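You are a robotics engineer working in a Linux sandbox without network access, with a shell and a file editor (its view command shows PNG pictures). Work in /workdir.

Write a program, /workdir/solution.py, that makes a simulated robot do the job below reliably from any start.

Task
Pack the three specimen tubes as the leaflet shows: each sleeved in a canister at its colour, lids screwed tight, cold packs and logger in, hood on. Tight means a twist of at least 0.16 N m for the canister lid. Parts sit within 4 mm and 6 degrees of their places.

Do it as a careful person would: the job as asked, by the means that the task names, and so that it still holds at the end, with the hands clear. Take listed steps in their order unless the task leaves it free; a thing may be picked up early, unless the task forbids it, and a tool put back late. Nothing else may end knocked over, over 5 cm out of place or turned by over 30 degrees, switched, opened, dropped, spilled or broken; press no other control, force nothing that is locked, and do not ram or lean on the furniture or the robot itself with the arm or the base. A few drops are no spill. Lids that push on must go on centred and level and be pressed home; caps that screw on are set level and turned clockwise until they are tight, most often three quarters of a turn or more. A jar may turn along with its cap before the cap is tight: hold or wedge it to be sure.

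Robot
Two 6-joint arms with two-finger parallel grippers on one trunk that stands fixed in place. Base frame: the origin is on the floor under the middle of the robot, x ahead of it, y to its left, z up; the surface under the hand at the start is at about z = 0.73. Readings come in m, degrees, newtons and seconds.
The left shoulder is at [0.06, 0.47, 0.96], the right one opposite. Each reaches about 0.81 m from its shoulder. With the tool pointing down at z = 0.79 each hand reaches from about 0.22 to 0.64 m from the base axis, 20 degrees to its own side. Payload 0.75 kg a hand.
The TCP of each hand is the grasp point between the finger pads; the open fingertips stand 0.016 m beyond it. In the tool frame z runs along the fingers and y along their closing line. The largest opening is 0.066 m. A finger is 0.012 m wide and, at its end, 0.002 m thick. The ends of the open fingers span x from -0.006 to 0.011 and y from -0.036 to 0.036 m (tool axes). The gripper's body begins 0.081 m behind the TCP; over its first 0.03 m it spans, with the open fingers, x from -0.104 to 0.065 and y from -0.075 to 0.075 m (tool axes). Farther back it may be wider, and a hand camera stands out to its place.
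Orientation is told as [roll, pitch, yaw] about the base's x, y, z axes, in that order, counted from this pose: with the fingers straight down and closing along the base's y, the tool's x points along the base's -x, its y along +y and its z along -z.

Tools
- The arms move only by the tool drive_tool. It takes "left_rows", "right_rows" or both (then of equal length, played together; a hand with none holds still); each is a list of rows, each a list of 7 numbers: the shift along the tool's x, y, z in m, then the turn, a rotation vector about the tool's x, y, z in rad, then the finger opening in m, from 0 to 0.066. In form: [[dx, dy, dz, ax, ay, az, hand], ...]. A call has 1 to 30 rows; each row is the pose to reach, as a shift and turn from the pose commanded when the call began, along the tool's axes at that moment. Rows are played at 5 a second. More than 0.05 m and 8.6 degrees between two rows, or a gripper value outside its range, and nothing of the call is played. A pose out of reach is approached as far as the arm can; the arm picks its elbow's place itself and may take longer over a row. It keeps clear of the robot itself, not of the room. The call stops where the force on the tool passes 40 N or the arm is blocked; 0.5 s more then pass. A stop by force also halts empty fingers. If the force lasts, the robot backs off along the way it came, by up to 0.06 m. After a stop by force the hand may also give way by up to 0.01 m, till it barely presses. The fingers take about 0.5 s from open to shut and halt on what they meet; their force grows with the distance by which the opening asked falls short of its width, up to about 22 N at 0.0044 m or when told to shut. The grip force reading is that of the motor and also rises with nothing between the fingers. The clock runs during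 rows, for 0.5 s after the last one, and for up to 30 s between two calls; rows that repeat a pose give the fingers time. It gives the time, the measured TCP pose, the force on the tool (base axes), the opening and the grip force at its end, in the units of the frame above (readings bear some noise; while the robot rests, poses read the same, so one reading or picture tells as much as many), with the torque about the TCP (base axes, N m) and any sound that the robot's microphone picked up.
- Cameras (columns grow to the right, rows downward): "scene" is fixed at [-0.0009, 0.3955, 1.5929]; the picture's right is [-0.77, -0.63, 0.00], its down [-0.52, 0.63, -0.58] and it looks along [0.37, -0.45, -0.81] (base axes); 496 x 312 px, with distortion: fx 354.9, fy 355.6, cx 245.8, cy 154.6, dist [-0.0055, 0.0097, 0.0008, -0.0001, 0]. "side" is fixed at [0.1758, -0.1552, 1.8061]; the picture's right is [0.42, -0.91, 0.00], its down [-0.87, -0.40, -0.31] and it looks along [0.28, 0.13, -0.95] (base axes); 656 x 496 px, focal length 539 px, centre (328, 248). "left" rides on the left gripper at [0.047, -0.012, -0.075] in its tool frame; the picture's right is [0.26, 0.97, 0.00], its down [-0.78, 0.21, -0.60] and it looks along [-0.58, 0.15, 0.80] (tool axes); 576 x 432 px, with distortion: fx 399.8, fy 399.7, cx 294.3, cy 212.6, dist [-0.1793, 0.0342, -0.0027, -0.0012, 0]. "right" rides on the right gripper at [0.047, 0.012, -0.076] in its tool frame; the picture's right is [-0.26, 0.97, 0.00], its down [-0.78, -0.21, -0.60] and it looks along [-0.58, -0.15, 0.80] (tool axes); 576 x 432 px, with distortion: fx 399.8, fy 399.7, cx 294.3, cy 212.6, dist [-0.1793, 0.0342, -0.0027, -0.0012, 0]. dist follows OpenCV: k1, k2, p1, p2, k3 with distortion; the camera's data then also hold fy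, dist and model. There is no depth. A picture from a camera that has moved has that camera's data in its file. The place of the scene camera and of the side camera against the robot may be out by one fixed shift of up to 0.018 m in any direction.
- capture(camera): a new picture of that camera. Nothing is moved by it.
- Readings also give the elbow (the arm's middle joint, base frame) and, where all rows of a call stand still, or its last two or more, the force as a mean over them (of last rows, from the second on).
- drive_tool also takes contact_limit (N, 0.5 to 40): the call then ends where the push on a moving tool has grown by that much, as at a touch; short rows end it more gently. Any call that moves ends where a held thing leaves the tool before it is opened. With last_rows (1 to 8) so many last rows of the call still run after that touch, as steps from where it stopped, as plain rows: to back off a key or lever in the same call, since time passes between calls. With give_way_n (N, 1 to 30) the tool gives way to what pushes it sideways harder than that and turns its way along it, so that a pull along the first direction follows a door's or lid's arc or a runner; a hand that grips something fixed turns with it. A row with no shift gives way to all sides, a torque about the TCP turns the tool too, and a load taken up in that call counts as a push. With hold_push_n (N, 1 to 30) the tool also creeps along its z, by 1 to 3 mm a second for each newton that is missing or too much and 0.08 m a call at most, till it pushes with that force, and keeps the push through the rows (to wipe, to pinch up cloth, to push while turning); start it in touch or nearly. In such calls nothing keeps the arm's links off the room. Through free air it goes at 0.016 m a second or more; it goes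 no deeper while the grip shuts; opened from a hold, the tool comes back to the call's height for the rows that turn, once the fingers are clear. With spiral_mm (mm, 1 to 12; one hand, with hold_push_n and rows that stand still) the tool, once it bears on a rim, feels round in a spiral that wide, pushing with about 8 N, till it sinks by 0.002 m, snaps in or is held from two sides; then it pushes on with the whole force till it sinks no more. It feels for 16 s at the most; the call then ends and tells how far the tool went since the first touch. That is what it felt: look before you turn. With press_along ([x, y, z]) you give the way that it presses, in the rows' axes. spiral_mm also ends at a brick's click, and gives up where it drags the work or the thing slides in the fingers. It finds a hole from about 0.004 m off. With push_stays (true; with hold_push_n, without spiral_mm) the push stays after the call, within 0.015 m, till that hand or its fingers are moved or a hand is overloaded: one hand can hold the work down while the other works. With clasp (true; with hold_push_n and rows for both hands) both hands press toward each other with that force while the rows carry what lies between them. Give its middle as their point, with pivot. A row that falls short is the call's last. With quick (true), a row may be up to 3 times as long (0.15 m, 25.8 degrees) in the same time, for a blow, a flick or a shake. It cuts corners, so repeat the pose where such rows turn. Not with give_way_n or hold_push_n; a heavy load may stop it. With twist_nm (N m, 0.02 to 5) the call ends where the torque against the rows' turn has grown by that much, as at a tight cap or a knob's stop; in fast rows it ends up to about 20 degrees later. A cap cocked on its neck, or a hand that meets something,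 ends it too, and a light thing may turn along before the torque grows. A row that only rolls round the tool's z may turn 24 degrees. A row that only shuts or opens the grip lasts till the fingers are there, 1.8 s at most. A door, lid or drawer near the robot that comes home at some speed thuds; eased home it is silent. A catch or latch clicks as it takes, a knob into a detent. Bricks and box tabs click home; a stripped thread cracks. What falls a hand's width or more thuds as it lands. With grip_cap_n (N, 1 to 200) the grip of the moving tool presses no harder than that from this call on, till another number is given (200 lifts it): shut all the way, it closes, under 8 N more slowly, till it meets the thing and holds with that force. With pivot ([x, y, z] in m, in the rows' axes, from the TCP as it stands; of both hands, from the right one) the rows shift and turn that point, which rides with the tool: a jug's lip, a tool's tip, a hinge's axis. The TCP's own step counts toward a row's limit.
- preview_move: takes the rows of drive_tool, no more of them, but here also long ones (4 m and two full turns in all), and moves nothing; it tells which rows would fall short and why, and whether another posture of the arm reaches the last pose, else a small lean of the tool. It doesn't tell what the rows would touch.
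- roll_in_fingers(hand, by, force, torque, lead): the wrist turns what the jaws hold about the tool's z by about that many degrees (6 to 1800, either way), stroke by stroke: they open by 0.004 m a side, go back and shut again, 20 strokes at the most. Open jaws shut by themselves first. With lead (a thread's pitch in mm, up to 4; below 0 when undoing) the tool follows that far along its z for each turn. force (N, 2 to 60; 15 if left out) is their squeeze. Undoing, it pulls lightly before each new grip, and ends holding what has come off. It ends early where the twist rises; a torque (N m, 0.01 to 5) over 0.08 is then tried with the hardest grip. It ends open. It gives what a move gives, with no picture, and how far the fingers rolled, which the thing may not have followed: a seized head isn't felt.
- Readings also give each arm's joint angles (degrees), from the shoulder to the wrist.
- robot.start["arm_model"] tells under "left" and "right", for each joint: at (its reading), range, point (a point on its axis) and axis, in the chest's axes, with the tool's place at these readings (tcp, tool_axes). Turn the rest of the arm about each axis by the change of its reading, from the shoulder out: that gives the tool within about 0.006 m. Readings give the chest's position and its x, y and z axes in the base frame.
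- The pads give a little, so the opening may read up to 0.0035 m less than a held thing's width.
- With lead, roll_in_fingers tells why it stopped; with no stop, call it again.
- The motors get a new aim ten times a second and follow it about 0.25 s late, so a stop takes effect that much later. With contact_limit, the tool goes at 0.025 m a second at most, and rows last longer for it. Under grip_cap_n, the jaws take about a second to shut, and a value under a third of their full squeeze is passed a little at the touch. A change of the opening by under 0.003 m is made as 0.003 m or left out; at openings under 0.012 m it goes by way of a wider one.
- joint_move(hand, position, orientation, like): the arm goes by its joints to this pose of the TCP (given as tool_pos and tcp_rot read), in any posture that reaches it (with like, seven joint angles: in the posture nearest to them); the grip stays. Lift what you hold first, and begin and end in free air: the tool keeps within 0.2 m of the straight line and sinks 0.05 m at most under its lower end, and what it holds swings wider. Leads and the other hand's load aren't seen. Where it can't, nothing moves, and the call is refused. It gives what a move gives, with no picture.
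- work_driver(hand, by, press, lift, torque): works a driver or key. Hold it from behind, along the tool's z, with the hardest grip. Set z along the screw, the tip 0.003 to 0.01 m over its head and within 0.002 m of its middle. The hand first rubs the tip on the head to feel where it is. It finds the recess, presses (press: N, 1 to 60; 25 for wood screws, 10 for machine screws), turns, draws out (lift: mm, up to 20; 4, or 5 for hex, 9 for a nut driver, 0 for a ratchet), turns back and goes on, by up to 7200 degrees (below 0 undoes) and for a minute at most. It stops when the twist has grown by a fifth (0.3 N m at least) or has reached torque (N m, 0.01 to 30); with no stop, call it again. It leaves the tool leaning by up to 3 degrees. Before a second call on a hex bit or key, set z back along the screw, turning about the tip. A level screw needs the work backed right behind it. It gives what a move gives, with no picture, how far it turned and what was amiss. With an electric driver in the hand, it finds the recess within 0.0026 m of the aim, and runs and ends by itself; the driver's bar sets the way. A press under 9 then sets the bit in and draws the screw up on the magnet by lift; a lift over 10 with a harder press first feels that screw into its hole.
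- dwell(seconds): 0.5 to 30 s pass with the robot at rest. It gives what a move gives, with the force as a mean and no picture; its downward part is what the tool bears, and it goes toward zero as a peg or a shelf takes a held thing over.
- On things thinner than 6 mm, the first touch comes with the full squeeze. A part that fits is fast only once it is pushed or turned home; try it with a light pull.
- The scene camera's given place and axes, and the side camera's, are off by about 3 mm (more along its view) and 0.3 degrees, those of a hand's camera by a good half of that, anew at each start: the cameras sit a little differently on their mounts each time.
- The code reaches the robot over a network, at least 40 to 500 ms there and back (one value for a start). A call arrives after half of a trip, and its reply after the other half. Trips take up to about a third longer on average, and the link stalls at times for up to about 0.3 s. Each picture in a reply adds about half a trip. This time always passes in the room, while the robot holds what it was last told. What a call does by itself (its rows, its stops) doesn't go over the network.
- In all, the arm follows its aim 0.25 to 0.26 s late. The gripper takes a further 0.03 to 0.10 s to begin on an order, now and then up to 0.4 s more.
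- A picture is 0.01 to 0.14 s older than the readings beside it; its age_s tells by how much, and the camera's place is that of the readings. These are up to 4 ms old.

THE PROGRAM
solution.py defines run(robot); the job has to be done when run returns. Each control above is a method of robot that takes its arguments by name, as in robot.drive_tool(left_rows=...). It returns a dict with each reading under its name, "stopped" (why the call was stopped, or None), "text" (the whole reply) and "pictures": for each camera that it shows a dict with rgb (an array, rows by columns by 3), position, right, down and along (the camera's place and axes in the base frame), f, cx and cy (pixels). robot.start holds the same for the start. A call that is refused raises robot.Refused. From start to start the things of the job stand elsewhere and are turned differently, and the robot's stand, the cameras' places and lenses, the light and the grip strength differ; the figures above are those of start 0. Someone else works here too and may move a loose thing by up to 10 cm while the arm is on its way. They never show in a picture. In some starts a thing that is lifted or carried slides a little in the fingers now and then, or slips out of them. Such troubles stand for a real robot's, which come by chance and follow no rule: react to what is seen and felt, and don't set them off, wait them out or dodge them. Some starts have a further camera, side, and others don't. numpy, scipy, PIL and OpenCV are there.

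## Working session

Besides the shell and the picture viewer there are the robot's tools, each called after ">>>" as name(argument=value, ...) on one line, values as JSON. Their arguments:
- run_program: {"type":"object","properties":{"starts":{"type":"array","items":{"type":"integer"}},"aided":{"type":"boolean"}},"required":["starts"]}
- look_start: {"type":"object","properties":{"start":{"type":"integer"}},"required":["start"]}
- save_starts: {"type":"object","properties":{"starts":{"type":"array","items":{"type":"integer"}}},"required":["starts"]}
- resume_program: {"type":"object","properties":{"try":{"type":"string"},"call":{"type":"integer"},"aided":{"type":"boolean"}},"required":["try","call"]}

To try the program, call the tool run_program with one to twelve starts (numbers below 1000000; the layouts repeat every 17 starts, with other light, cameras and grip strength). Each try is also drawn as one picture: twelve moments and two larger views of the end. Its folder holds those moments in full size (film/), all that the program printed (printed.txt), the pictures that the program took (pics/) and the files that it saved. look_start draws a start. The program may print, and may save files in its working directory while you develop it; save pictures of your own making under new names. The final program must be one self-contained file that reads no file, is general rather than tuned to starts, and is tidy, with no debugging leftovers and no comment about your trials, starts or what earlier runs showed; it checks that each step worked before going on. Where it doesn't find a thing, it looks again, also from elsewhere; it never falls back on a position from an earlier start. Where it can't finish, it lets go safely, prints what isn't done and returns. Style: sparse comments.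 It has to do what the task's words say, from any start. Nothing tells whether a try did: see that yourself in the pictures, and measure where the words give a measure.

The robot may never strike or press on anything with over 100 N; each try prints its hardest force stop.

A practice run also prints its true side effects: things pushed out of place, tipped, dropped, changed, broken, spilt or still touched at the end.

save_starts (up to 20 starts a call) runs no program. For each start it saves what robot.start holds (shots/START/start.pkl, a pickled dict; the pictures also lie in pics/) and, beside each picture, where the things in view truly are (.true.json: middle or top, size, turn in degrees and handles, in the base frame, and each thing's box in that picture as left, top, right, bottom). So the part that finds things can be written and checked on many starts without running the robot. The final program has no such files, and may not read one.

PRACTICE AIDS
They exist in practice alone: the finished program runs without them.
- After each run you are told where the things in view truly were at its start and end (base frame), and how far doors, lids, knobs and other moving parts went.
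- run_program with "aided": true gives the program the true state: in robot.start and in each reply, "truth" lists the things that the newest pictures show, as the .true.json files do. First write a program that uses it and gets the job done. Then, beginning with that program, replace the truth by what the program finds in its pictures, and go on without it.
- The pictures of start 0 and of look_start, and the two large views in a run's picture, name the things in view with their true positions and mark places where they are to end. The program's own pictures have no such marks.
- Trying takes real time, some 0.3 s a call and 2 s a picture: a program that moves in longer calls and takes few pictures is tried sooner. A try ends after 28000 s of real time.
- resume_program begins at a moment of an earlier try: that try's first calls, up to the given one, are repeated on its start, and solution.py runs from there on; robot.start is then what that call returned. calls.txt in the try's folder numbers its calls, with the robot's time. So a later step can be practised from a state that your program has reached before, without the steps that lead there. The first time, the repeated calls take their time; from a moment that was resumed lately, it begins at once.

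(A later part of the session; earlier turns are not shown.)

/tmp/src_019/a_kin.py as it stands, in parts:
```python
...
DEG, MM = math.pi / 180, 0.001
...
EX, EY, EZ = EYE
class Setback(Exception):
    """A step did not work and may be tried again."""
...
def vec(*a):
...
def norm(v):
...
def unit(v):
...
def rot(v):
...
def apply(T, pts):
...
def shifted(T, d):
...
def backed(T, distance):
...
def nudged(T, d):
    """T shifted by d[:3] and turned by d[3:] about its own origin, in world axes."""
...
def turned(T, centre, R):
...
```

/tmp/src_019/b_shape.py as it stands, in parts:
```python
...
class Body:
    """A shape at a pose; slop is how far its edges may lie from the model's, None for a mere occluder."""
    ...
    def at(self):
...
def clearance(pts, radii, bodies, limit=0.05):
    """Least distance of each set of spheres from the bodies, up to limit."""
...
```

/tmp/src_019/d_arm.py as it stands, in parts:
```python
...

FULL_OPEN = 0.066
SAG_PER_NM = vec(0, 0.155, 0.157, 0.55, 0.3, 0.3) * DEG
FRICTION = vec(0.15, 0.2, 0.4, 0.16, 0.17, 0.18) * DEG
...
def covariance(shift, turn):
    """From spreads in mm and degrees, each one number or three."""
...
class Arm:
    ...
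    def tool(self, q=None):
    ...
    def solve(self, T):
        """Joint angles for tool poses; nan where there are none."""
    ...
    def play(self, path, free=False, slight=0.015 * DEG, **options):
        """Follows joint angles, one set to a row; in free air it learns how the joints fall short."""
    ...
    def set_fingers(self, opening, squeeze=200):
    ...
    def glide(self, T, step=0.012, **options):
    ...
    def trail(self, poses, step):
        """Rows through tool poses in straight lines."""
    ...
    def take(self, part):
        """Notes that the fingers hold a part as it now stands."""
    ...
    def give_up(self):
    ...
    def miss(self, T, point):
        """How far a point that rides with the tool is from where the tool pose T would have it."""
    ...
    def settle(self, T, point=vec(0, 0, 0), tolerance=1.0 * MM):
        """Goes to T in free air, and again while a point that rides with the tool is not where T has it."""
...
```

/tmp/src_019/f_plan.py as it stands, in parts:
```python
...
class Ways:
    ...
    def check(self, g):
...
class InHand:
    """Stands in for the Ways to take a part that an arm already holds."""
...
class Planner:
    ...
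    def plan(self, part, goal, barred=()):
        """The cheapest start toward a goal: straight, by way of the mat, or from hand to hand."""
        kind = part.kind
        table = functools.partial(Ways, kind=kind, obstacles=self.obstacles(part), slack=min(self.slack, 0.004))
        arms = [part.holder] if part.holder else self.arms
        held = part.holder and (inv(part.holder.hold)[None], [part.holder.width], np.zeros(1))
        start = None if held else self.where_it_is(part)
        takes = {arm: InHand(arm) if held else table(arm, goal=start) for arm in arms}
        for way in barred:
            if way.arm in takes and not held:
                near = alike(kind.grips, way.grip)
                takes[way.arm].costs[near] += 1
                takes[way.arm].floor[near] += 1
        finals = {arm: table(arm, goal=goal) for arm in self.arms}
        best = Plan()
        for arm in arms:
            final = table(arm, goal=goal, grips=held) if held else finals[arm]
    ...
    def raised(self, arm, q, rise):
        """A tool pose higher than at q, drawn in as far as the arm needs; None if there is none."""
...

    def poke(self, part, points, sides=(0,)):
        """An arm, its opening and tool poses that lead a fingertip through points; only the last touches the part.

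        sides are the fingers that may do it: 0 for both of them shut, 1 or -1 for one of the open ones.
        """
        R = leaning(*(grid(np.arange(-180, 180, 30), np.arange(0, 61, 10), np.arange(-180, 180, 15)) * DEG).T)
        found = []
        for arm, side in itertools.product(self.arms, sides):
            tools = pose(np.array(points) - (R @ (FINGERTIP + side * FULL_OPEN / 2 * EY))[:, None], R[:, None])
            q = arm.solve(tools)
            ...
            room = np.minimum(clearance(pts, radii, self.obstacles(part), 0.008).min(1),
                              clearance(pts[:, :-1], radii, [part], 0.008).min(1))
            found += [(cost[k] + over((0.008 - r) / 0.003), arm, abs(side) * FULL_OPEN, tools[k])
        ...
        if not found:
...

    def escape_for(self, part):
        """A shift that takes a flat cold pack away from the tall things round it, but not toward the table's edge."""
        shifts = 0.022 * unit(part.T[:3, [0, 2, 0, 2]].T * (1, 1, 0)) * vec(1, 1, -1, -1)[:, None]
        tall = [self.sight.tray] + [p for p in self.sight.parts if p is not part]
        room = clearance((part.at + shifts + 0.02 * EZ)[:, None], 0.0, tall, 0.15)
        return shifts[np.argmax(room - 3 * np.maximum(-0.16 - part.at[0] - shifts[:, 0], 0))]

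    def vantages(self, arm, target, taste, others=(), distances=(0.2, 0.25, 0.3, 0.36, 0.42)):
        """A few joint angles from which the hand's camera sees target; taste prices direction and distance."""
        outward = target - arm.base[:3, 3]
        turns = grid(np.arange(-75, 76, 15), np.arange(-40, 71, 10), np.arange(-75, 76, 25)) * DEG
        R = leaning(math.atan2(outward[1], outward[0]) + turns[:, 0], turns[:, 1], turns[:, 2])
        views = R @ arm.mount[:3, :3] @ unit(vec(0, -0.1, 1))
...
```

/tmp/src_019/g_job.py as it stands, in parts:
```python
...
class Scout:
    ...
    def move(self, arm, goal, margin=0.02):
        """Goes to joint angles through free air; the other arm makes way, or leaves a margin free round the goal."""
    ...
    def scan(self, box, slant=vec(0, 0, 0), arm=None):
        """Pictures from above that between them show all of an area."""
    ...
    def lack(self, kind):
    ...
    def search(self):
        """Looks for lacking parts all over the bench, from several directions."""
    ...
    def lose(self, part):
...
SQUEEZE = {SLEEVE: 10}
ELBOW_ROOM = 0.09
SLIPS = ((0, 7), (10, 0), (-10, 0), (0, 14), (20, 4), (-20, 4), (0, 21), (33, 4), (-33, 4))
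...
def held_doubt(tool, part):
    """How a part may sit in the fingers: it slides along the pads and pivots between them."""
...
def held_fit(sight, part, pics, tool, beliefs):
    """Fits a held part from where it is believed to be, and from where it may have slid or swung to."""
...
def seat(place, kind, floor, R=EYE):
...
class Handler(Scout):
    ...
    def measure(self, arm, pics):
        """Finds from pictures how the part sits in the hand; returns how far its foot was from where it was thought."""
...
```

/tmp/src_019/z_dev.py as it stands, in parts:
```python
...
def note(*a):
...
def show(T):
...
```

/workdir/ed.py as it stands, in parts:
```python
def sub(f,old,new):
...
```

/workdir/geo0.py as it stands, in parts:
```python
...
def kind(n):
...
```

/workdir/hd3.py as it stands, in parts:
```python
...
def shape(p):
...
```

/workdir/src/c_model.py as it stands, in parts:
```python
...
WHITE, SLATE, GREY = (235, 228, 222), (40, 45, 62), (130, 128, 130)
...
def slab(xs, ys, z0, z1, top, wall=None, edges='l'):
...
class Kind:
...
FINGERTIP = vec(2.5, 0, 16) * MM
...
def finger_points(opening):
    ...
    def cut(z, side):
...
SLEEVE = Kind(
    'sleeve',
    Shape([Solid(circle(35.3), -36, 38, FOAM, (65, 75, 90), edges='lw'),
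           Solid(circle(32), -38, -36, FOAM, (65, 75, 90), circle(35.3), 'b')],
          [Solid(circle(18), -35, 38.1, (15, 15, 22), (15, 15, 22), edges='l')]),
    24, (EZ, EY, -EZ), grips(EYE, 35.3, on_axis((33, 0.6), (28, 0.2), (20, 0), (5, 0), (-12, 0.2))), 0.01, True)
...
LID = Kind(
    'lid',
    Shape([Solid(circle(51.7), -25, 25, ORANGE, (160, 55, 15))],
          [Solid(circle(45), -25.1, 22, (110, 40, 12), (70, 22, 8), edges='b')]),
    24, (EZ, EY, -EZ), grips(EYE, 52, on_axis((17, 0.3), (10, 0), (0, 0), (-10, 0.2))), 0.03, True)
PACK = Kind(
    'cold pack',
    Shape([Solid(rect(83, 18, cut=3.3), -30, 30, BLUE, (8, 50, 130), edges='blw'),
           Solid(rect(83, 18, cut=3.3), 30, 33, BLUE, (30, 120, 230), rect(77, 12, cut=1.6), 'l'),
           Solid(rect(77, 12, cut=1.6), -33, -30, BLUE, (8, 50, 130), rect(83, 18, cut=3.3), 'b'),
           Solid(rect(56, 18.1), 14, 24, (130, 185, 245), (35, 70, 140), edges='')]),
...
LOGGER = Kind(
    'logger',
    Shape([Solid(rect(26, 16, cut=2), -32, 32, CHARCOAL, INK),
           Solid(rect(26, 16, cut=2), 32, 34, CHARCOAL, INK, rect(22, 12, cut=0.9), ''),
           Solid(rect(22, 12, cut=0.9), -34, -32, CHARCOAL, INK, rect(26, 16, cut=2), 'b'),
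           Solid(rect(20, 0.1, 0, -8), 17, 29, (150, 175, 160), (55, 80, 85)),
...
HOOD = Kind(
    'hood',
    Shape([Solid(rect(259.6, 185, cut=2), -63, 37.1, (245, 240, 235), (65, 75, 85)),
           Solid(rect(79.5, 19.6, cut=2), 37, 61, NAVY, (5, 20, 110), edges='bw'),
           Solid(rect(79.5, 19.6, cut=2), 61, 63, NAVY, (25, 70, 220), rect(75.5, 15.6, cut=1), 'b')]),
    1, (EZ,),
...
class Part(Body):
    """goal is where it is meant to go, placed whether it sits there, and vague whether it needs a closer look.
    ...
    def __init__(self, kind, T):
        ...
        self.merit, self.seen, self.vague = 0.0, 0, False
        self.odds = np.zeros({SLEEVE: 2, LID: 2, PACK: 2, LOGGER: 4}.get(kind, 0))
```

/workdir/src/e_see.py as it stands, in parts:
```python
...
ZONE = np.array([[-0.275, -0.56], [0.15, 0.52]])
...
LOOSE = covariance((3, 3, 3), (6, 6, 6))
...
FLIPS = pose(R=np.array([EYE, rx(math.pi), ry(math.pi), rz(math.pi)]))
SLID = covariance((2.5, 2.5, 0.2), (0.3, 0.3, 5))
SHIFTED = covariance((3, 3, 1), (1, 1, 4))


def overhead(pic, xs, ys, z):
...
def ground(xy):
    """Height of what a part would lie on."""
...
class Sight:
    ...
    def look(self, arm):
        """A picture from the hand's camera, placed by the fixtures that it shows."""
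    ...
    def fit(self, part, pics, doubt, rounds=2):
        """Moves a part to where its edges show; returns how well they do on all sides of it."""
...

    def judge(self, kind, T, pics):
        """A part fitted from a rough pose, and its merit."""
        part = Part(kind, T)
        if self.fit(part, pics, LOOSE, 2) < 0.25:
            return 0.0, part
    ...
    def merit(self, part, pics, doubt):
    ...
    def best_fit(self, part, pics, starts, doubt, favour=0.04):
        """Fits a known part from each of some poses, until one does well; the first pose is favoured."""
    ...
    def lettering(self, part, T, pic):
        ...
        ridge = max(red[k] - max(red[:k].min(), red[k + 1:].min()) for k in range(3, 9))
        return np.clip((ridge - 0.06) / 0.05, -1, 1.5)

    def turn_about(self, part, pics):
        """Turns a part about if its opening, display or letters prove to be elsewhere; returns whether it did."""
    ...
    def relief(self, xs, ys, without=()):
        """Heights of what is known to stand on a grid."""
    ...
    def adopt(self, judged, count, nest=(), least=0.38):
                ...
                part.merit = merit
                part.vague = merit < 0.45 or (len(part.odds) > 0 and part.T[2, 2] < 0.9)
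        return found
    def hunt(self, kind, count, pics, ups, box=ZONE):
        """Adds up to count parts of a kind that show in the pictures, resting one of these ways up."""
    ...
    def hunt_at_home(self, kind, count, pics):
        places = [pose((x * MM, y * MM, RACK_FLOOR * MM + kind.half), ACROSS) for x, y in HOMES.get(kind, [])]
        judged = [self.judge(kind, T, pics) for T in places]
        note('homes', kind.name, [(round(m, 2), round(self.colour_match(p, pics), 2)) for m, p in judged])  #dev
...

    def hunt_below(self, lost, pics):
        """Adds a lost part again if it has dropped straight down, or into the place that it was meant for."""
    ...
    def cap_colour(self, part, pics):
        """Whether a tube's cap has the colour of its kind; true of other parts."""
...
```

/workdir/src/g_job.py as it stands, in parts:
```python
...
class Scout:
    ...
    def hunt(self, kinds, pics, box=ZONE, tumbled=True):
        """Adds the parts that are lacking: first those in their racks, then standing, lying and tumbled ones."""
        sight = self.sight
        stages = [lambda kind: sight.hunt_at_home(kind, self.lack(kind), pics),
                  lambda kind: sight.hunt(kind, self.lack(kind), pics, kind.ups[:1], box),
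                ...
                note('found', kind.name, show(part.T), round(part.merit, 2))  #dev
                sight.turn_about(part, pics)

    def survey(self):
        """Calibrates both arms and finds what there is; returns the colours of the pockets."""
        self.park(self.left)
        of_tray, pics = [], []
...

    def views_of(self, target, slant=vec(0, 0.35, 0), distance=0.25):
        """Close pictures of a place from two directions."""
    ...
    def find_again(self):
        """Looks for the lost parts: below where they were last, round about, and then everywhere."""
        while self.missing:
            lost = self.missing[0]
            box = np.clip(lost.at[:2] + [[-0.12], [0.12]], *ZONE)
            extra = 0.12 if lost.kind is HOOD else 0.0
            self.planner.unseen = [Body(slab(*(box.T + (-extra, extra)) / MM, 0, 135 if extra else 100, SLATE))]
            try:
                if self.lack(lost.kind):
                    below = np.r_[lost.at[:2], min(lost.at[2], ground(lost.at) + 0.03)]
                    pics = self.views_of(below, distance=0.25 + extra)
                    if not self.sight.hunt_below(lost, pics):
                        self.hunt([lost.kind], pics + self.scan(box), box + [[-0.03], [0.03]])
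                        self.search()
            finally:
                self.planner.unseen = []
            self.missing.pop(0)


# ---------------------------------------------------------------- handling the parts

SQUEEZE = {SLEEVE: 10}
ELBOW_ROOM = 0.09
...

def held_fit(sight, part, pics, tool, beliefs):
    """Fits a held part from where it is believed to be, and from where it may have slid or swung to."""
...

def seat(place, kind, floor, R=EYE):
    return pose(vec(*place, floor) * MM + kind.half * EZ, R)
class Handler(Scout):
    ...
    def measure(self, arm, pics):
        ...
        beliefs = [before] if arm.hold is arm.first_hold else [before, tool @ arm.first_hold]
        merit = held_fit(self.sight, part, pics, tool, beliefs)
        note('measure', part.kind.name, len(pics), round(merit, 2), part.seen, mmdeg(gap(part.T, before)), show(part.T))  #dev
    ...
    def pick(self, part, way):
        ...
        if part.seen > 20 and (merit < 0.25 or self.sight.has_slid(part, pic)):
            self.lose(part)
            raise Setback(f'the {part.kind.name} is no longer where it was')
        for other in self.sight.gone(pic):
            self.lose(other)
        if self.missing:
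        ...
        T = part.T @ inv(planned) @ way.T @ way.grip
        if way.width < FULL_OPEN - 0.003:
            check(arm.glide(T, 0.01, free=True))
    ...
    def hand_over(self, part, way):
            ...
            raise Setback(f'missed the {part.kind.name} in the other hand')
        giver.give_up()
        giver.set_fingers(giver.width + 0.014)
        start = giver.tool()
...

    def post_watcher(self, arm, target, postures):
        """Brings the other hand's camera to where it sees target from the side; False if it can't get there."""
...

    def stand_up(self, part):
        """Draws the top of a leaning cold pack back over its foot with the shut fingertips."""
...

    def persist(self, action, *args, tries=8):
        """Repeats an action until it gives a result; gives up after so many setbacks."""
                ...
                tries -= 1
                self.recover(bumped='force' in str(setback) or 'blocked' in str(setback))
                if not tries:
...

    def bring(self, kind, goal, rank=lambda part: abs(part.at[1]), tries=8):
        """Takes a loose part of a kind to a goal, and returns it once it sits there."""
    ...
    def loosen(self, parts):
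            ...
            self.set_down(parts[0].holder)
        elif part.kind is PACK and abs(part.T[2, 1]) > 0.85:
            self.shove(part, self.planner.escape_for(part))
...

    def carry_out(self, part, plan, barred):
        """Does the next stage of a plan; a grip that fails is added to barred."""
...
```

```bash
cd /workdir && export OMP_NUM_THREADS=1 && kill -9 10807 2>/dev/null; (python snap.py runs/019_start54 631 919 > /tmp/snap54.txt 2>&1 &) ; cat > /tmp/e3.py <<'EOF'
from ed import *
sub('e_see.py','return np.clip((ridge - 0.06) / 0.05, -1, 1.5)','return np.clip((ridge - 0.06) / 0.05, -0.5, 1.5)')
sub('c_model.py','''PACK: 2, LOGGER: 4}.get(kind, 0))
''','''PACK: 2, LOGGER: 4}.get(kind, 0))
        if kind is PACK:
            self.odds[1] = -1.2 * T[2, 2]
''')
sub('e_see.py','''part.vague = merit < 0.45 or (len(part.odds) > 0 and part.T[2, 2] < 0.9)''',
 '''part.vague = merit < 0.45 or (part.kind in (SLEEVE, LID, LOGGER) and part.T[2, 2] < 0.9)''')
sub('e_see.py','''SHIFTED = covariance((3, 3, 1), (1, 1, 4))
''','''SHIFTED = covariance((3, 3, 1), (1, 1, 4))
RACKED = covariance((2, 2, 0.5), (1, 1, 2))
''')
sub('e_see.py','''    def judge(self, kind, T, pics):
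        """A part fitted from a rough pose, and its merit."""
        part = Part(kind, T)
        if self.fit(part, pics, LOOSE, 2) < 0.25:''','''    def judge(self, kind, T, pics, doubt=LOOSE):
        """A part fitted from a rough pose, and its merit."""
        part = Part(kind, T)
        if self.fit(part, pics, doubt) < 0.25:''')
cut('e_see.py','''        judged = [self.judge(kind, T, pics) for T in places]''','''    def hunt_below''','''        judged = [(*self.judge(kind, T, pics, doubt), T) for T in places for doubt in (LOOSE, RACKED)]
        note('homes', kind.name, [(round(float(m), 2), round(norm(p.at - T[:3, 3]) / MM)) for m, p, T in judged])  #dev
        return self.adopt([(merit, part) for merit, part, T in judged
                           if norm(part.at - T[:3, 3]) < 4 * MM and self.cap_colour(part, pics)], count)

''')
# planner
sub('f_plan.py','''        takes = {arm: InHand(arm) if held else table(arm, goal=start) for arm in arms}
''','''        too_steep = 99.0 * (kind.widths > WIDE) * (abs(part.T[2, 1]) < 0.82)
        grips = kind.grips, kind.widths, kind.costs / 2 + too_steep
        takes = {arm: InHand(arm) if held else table(arm, goal=start, grips=grips) for arm in arms}
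''')
sub('d_arm.py','FULL_OPEN = 0.066\n','FULL_OPEN, WIDE = 0.066, 0.063\n')
sub('f_plan.py','''    def poke(self, part, points, sides=(0,)):
        """An arm, its opening and tool poses that lead a fingertip through points; only the last touches the part.
''','''    def poke(self, part, points, sides=(0,), touching=1):
        """An arm, its opening and tool poses that lead a fingertip through points; so many last ones touch the part.
''')
sub('f_plan.py','clearance(pts[:, :-1], radii, [part], 0.008)','clearance(pts[:, :-touching], radii, [part], 0.008)')
cut('f_plan.py','    def escape_for','    def vantages','''    def escape_for(self, part):
        """The way that takes a cold pack off what it leans on, or else away from tall things and the table's edge."""
        face = part.T[:3, 1] * np.sign(part.T[2, 1])
        if face[2] < 0.9:
            return unit(face * (1, 1, 0))
        ways = unit(part.T[:3, [0, 2, 0, 2]].T * (1, 1, 0)) * vec(1, 1, -1, -1)[:, None]
        there = part.at + 0.022 * ways
        tall = [self.sight.tray] + [p for p in self.sight.parts if p is not part]
        room = clearance((there + 0.02 * EZ)[:, None], 0.0, tall, 0.15)
        return ways[np.argmax(room - 3 * np.maximum(-0.16 - there[:, 0], 0))]

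''')
# job
cut('g_job.py','''        while self.missing:
            lost = self.missing[0]''','''

# ---------------------------------------------------------------- handling''','''        while self.missing:
            lost = max(self.missing, key=lambda part: part.kind is HOOD)
            box = np.clip(lost.at[:2] + [[-0.12], [0.12]], *ZONE)
            extra = 0.12 if lost.kind is HOOD else 0.0
            self.planner.unseen = [Body(slab(*(box.T + (-extra, extra)) / MM, 0, 135 if extra else 100, SLATE))]
            try:
                if self.lack(lost.kind):
                    below = np.r_[lost.at[:2], min(lost.at[2], ground(lost.at) + 0.03)]
                    pics = self.views_of(below, distance=0.25 + extra)
                    found = self.sight.hunt_below(lost, pics)
                    if self.lack(lost.kind) >= sum(part.kind is lost.kind for part in self.missing):
                        found += self.hunt([lost.kind], pics + self.scan(box), box + [[-0.03], [0.03]])
                    if not found and len(self.missing) == 1:
                        self.search()
            finally:
                self.planner.unseen = []
            self.missing.remove(lost)
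''')
sub('g_job.py','''        """Adds the parts that are lacking: first those in their racks, then standing, lying and tumbled ones."""
        sight = self.sight
''','''        """Adds and returns lacking parts: first those in their racks, then standing, lying and tumbled ones."""
        sight, found = self.sight, []
''')
sub('g_job.py','''                sight.turn_about(part, pics)

    def survey''','''                sight.turn_about(part, pics)
                found.append(part)
        return found

    def survey''')
sub('g_job.py','''    def views_of(self''','''    def lose_near(self, arm):
        """Has the loose parts that an arm may have pushed looked for again."""
        spheres = arm.spheres(arm.q, arm.width)
        for part in [p for p in self.sight.parts if not p.placed and not p.holder]:
            if clearance(*spheres, [part]) < 0.03:
                self.lose(part)

    def views_of(self''')
cut('g_job.py','def held_fit','def seat(','''def held_fit(sight, part, pics, tool, beliefs, wide):
    """Fits a held part from where it is believed to be, and from where it may have slid, swung or been wedged to."""
    starts = beliefs + [shifted(turned(beliefs[-1], tool[:3, 3], rot(tool[:3, 1] * pivot * DEG)), -slide * MM * EZ)
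                        for pivot, slide in SLIPS]
    starts += [nudged(beliefs[0], np.r_[-0.006 * tool[:3, 2], tool[:3, 0] * roll * DEG]) for roll in (12, -12) if wide]
    return sight.best_fit(part, pics, starts, held_doubt(tool, part), 0.04 if len(pics) > 1 else 0.15)


''')
sub('g_job.py','merit = held_fit(self.sight, part, pics, tool, beliefs)','merit = held_fit(self.sight, part, pics, tool, beliefs, arm.width > WIDE)')
sub('g_job.py','if way.width < FULL_OPEN - 0.003:','if way.width < WIDE:')
sub('g_job.py','''            self.lose(part)
            arm.glide(back)
            raise Setback(f'missed the {part.kind.name}')''','''            self.lose(part)
            self.lose_near(arm)
            arm.glide(back)
            raise Setback(f'missed the {part.kind.name}')''')
cut('g_job.py','''        giver.give_up()
        giver.set_fingers(giver.width + 0.014)''','    def post_watcher','''        hold = giver.hold
        stopped = self.leave_to_other(giver)
        if stopped and not self.still_holds(taker):
            taker.give_up()
            taker.set_fingers(way.opening)
            part.T = giver.tool() @ hold
            giver.take(part)
        check(stopped)
        self.measure(taker, [self.sight.look(taker), self.sight.look(giver)])

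    def leave_to_other(self, giver):
        """Opens and backs off a part that the other hand holds; a wedged one is freed on that hand's side first."""
        part, wide = giver.part, giver.width > WIDE
        giver.give_up()
        giver.set_fingers(giver.width + 0.014)
        start, stopped = giver.tool(), None
        if wide and abs(start[:3, 2] @ part.T[:3, 2]) > 0.1:
            near = start[:3, 1] * np.sign(start[:3, 1] @ (giver.other.tool()[:3, 3] - part.at))
            start = turned(start, part.at - FULL_OPEN / 2 * near, rot(np.cross(start[:3, 2], near) * 14 * DEG))
            stopped = giver.glide(start, 0.005)
            note('  unwedge', giver.force, giver.other.force, giver.other.width, stopped)  #dev
        for length in (0.06, 0.075, 0.09):
            stopped = stopped or giver.glide(backed(start, length))
            room = clearance(apply(giver.tool(), finger_points(giver.width)), 0.0, [part])
            note('  gave', round(room / MM), giver.force)  #dev
            if room > 0.006:
                break
        return stopped

    def still_holds(self, arm):
        arm.set_fingers(0, SQUEEZE.get(arm.part.kind, 200))
        return arm.width > 0.008

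''')
cut('g_job.py','    def stand_up','    def persist','''    def rake(self, part, way):
        """Sets the shut fingertips behind or on the far edge of a cold pack, and draws it along a way."""
        shares = way @ part.T[:3, :3]
        edge = apply(part.T, -np.sign(shares) * (np.abs(shares) > 0.25) * part.shape.hi)
        track = edge + vec(0.006, 0.05)[:, None] * way
        spans = (np.linspace(ends.min() - 0.008, ends.max() + 0.008, 20) for ends in track.T[:2])
        track[:, 2] = self.sight.relief(*spans, self.sight.parts).max() + 0.006
        top = np.r_[track[0, :2], apply(part.T, part.shape.corners)[:, 2].max() + 0.02]
        points = np.vstack([top, track]) + 0.003 * self.planner.slack / 0.0015 % 0.009 * way * 0
        arm, arm.opening, (above, low, end) = self.planner.poke(part, points, touching=2)
        self.move(arm, arm.solve(above), ELBOW_ROOM)
        self.lose(part)
        check(arm.settle(above, FINGERTIP))
        for height in np.arange(above[2, 3] - low[2, 3] - 0.02, -0.0099, -0.01).clip(0):
            down = shifted(low, height * EZ)
            check(arm.glide(down, 0.005))
            note('rake down', show(down), arm.miss(down, FINGERTIP) / MM, arm.force)  #dev
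            if arm.miss(down, FINGERTIP)[2] < -0.006:
                break
        self.lose_near(arm)
        end = shifted(end, height * EZ)
        check(arm.glide(end, 0.005))
        note('raked', show(end), arm.miss(end, FINGERTIP) / MM, arm.force)  #dev
        off = shifted(end, -0.004 * way)
        check(arm.play(arm.trail([off, shifted(off, (above[2, 3] - off[2, 3]) * EZ)], 0.008)))

    def recover(self, bumped):
        """After a setback: notes what has left the fingers or may have been hit, and lifts the hands clear."""
        for arm in self.arms:
            part = arm.part
            if part and not self.still_holds(arm):
                arm.give_up()
                self.lose(part)
            elif arm.adrift and bumped and not part:
                self.lose_near(arm)
            if arm.adrift:
                T = self.planner.raised(arm, arm.q, 0.05)
                if T is not None:
                    arm.glide(T)

''')
sub('g_job.py',''' + 0.003 * self.planner.slack / 0.0015 % 0.009 * way * 0''','')
sub('g_job.py','''self.recover(bumped='force' in str(setback) or 'blocked' in str(setback))''','''self.recover(bumped=any(word in str(setback) for word in ('force', 'blocked', 'course')))''')
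sub('g_job.py','rank=lambda part: abs(part.at[1]), tries=8):','rank=lambda part: abs(part.at[1]), tries=12):')
cut('g_job.py','''        elif part.kind is PACK and abs(part.T[2, 1]) > 0.85:''','    def carry_out','''        elif part.kind is PACK and part.T[2, 2] < -0.9:
            # Standing on its head, it is taken as if upright; its letters turn it about in the hand.
            part.T = part.T @ FLIPS[1]
        elif part.kind is PACK and abs(part.T[2, 1]) > 0.3:
            self.rake(part, self.planner.escape_for(part))

''')
EOF
PYTHONPATH=. python /tmp/e3.py && python build.py && cat /tmp/snap60.txt /tmp/snap54.txt
```

```text
2817 lines
```

```bash
cd /workdir; cat /tmp/snap60.txt /tmp/snap54.txt | tail -20; ls runs/019_start60/*.pkl runs/019_start54/*.pkl; wc -l src/*.py; ps aux | grep python | head
```

```text
saved 603
runs/019_start54/log.pkl
runs/019_start54/looks.pkl
runs/019_start60/log.pkl
runs/019_start60/looks.pkl
runs/019_start60/snap603.pkl
   194 src/a_kin.py
   309 src/b_shape.py
   187 src/c_model.py
   255 src/d_arm.py
   564 src/e_see.py
   500 src/f_plan.py
   743 src/g_job.py
    63 src/z_dev.py
  2815 total
agent    10996  0.0  0.0   4320  2644 ?        S    14:34   0:00 grep python
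```

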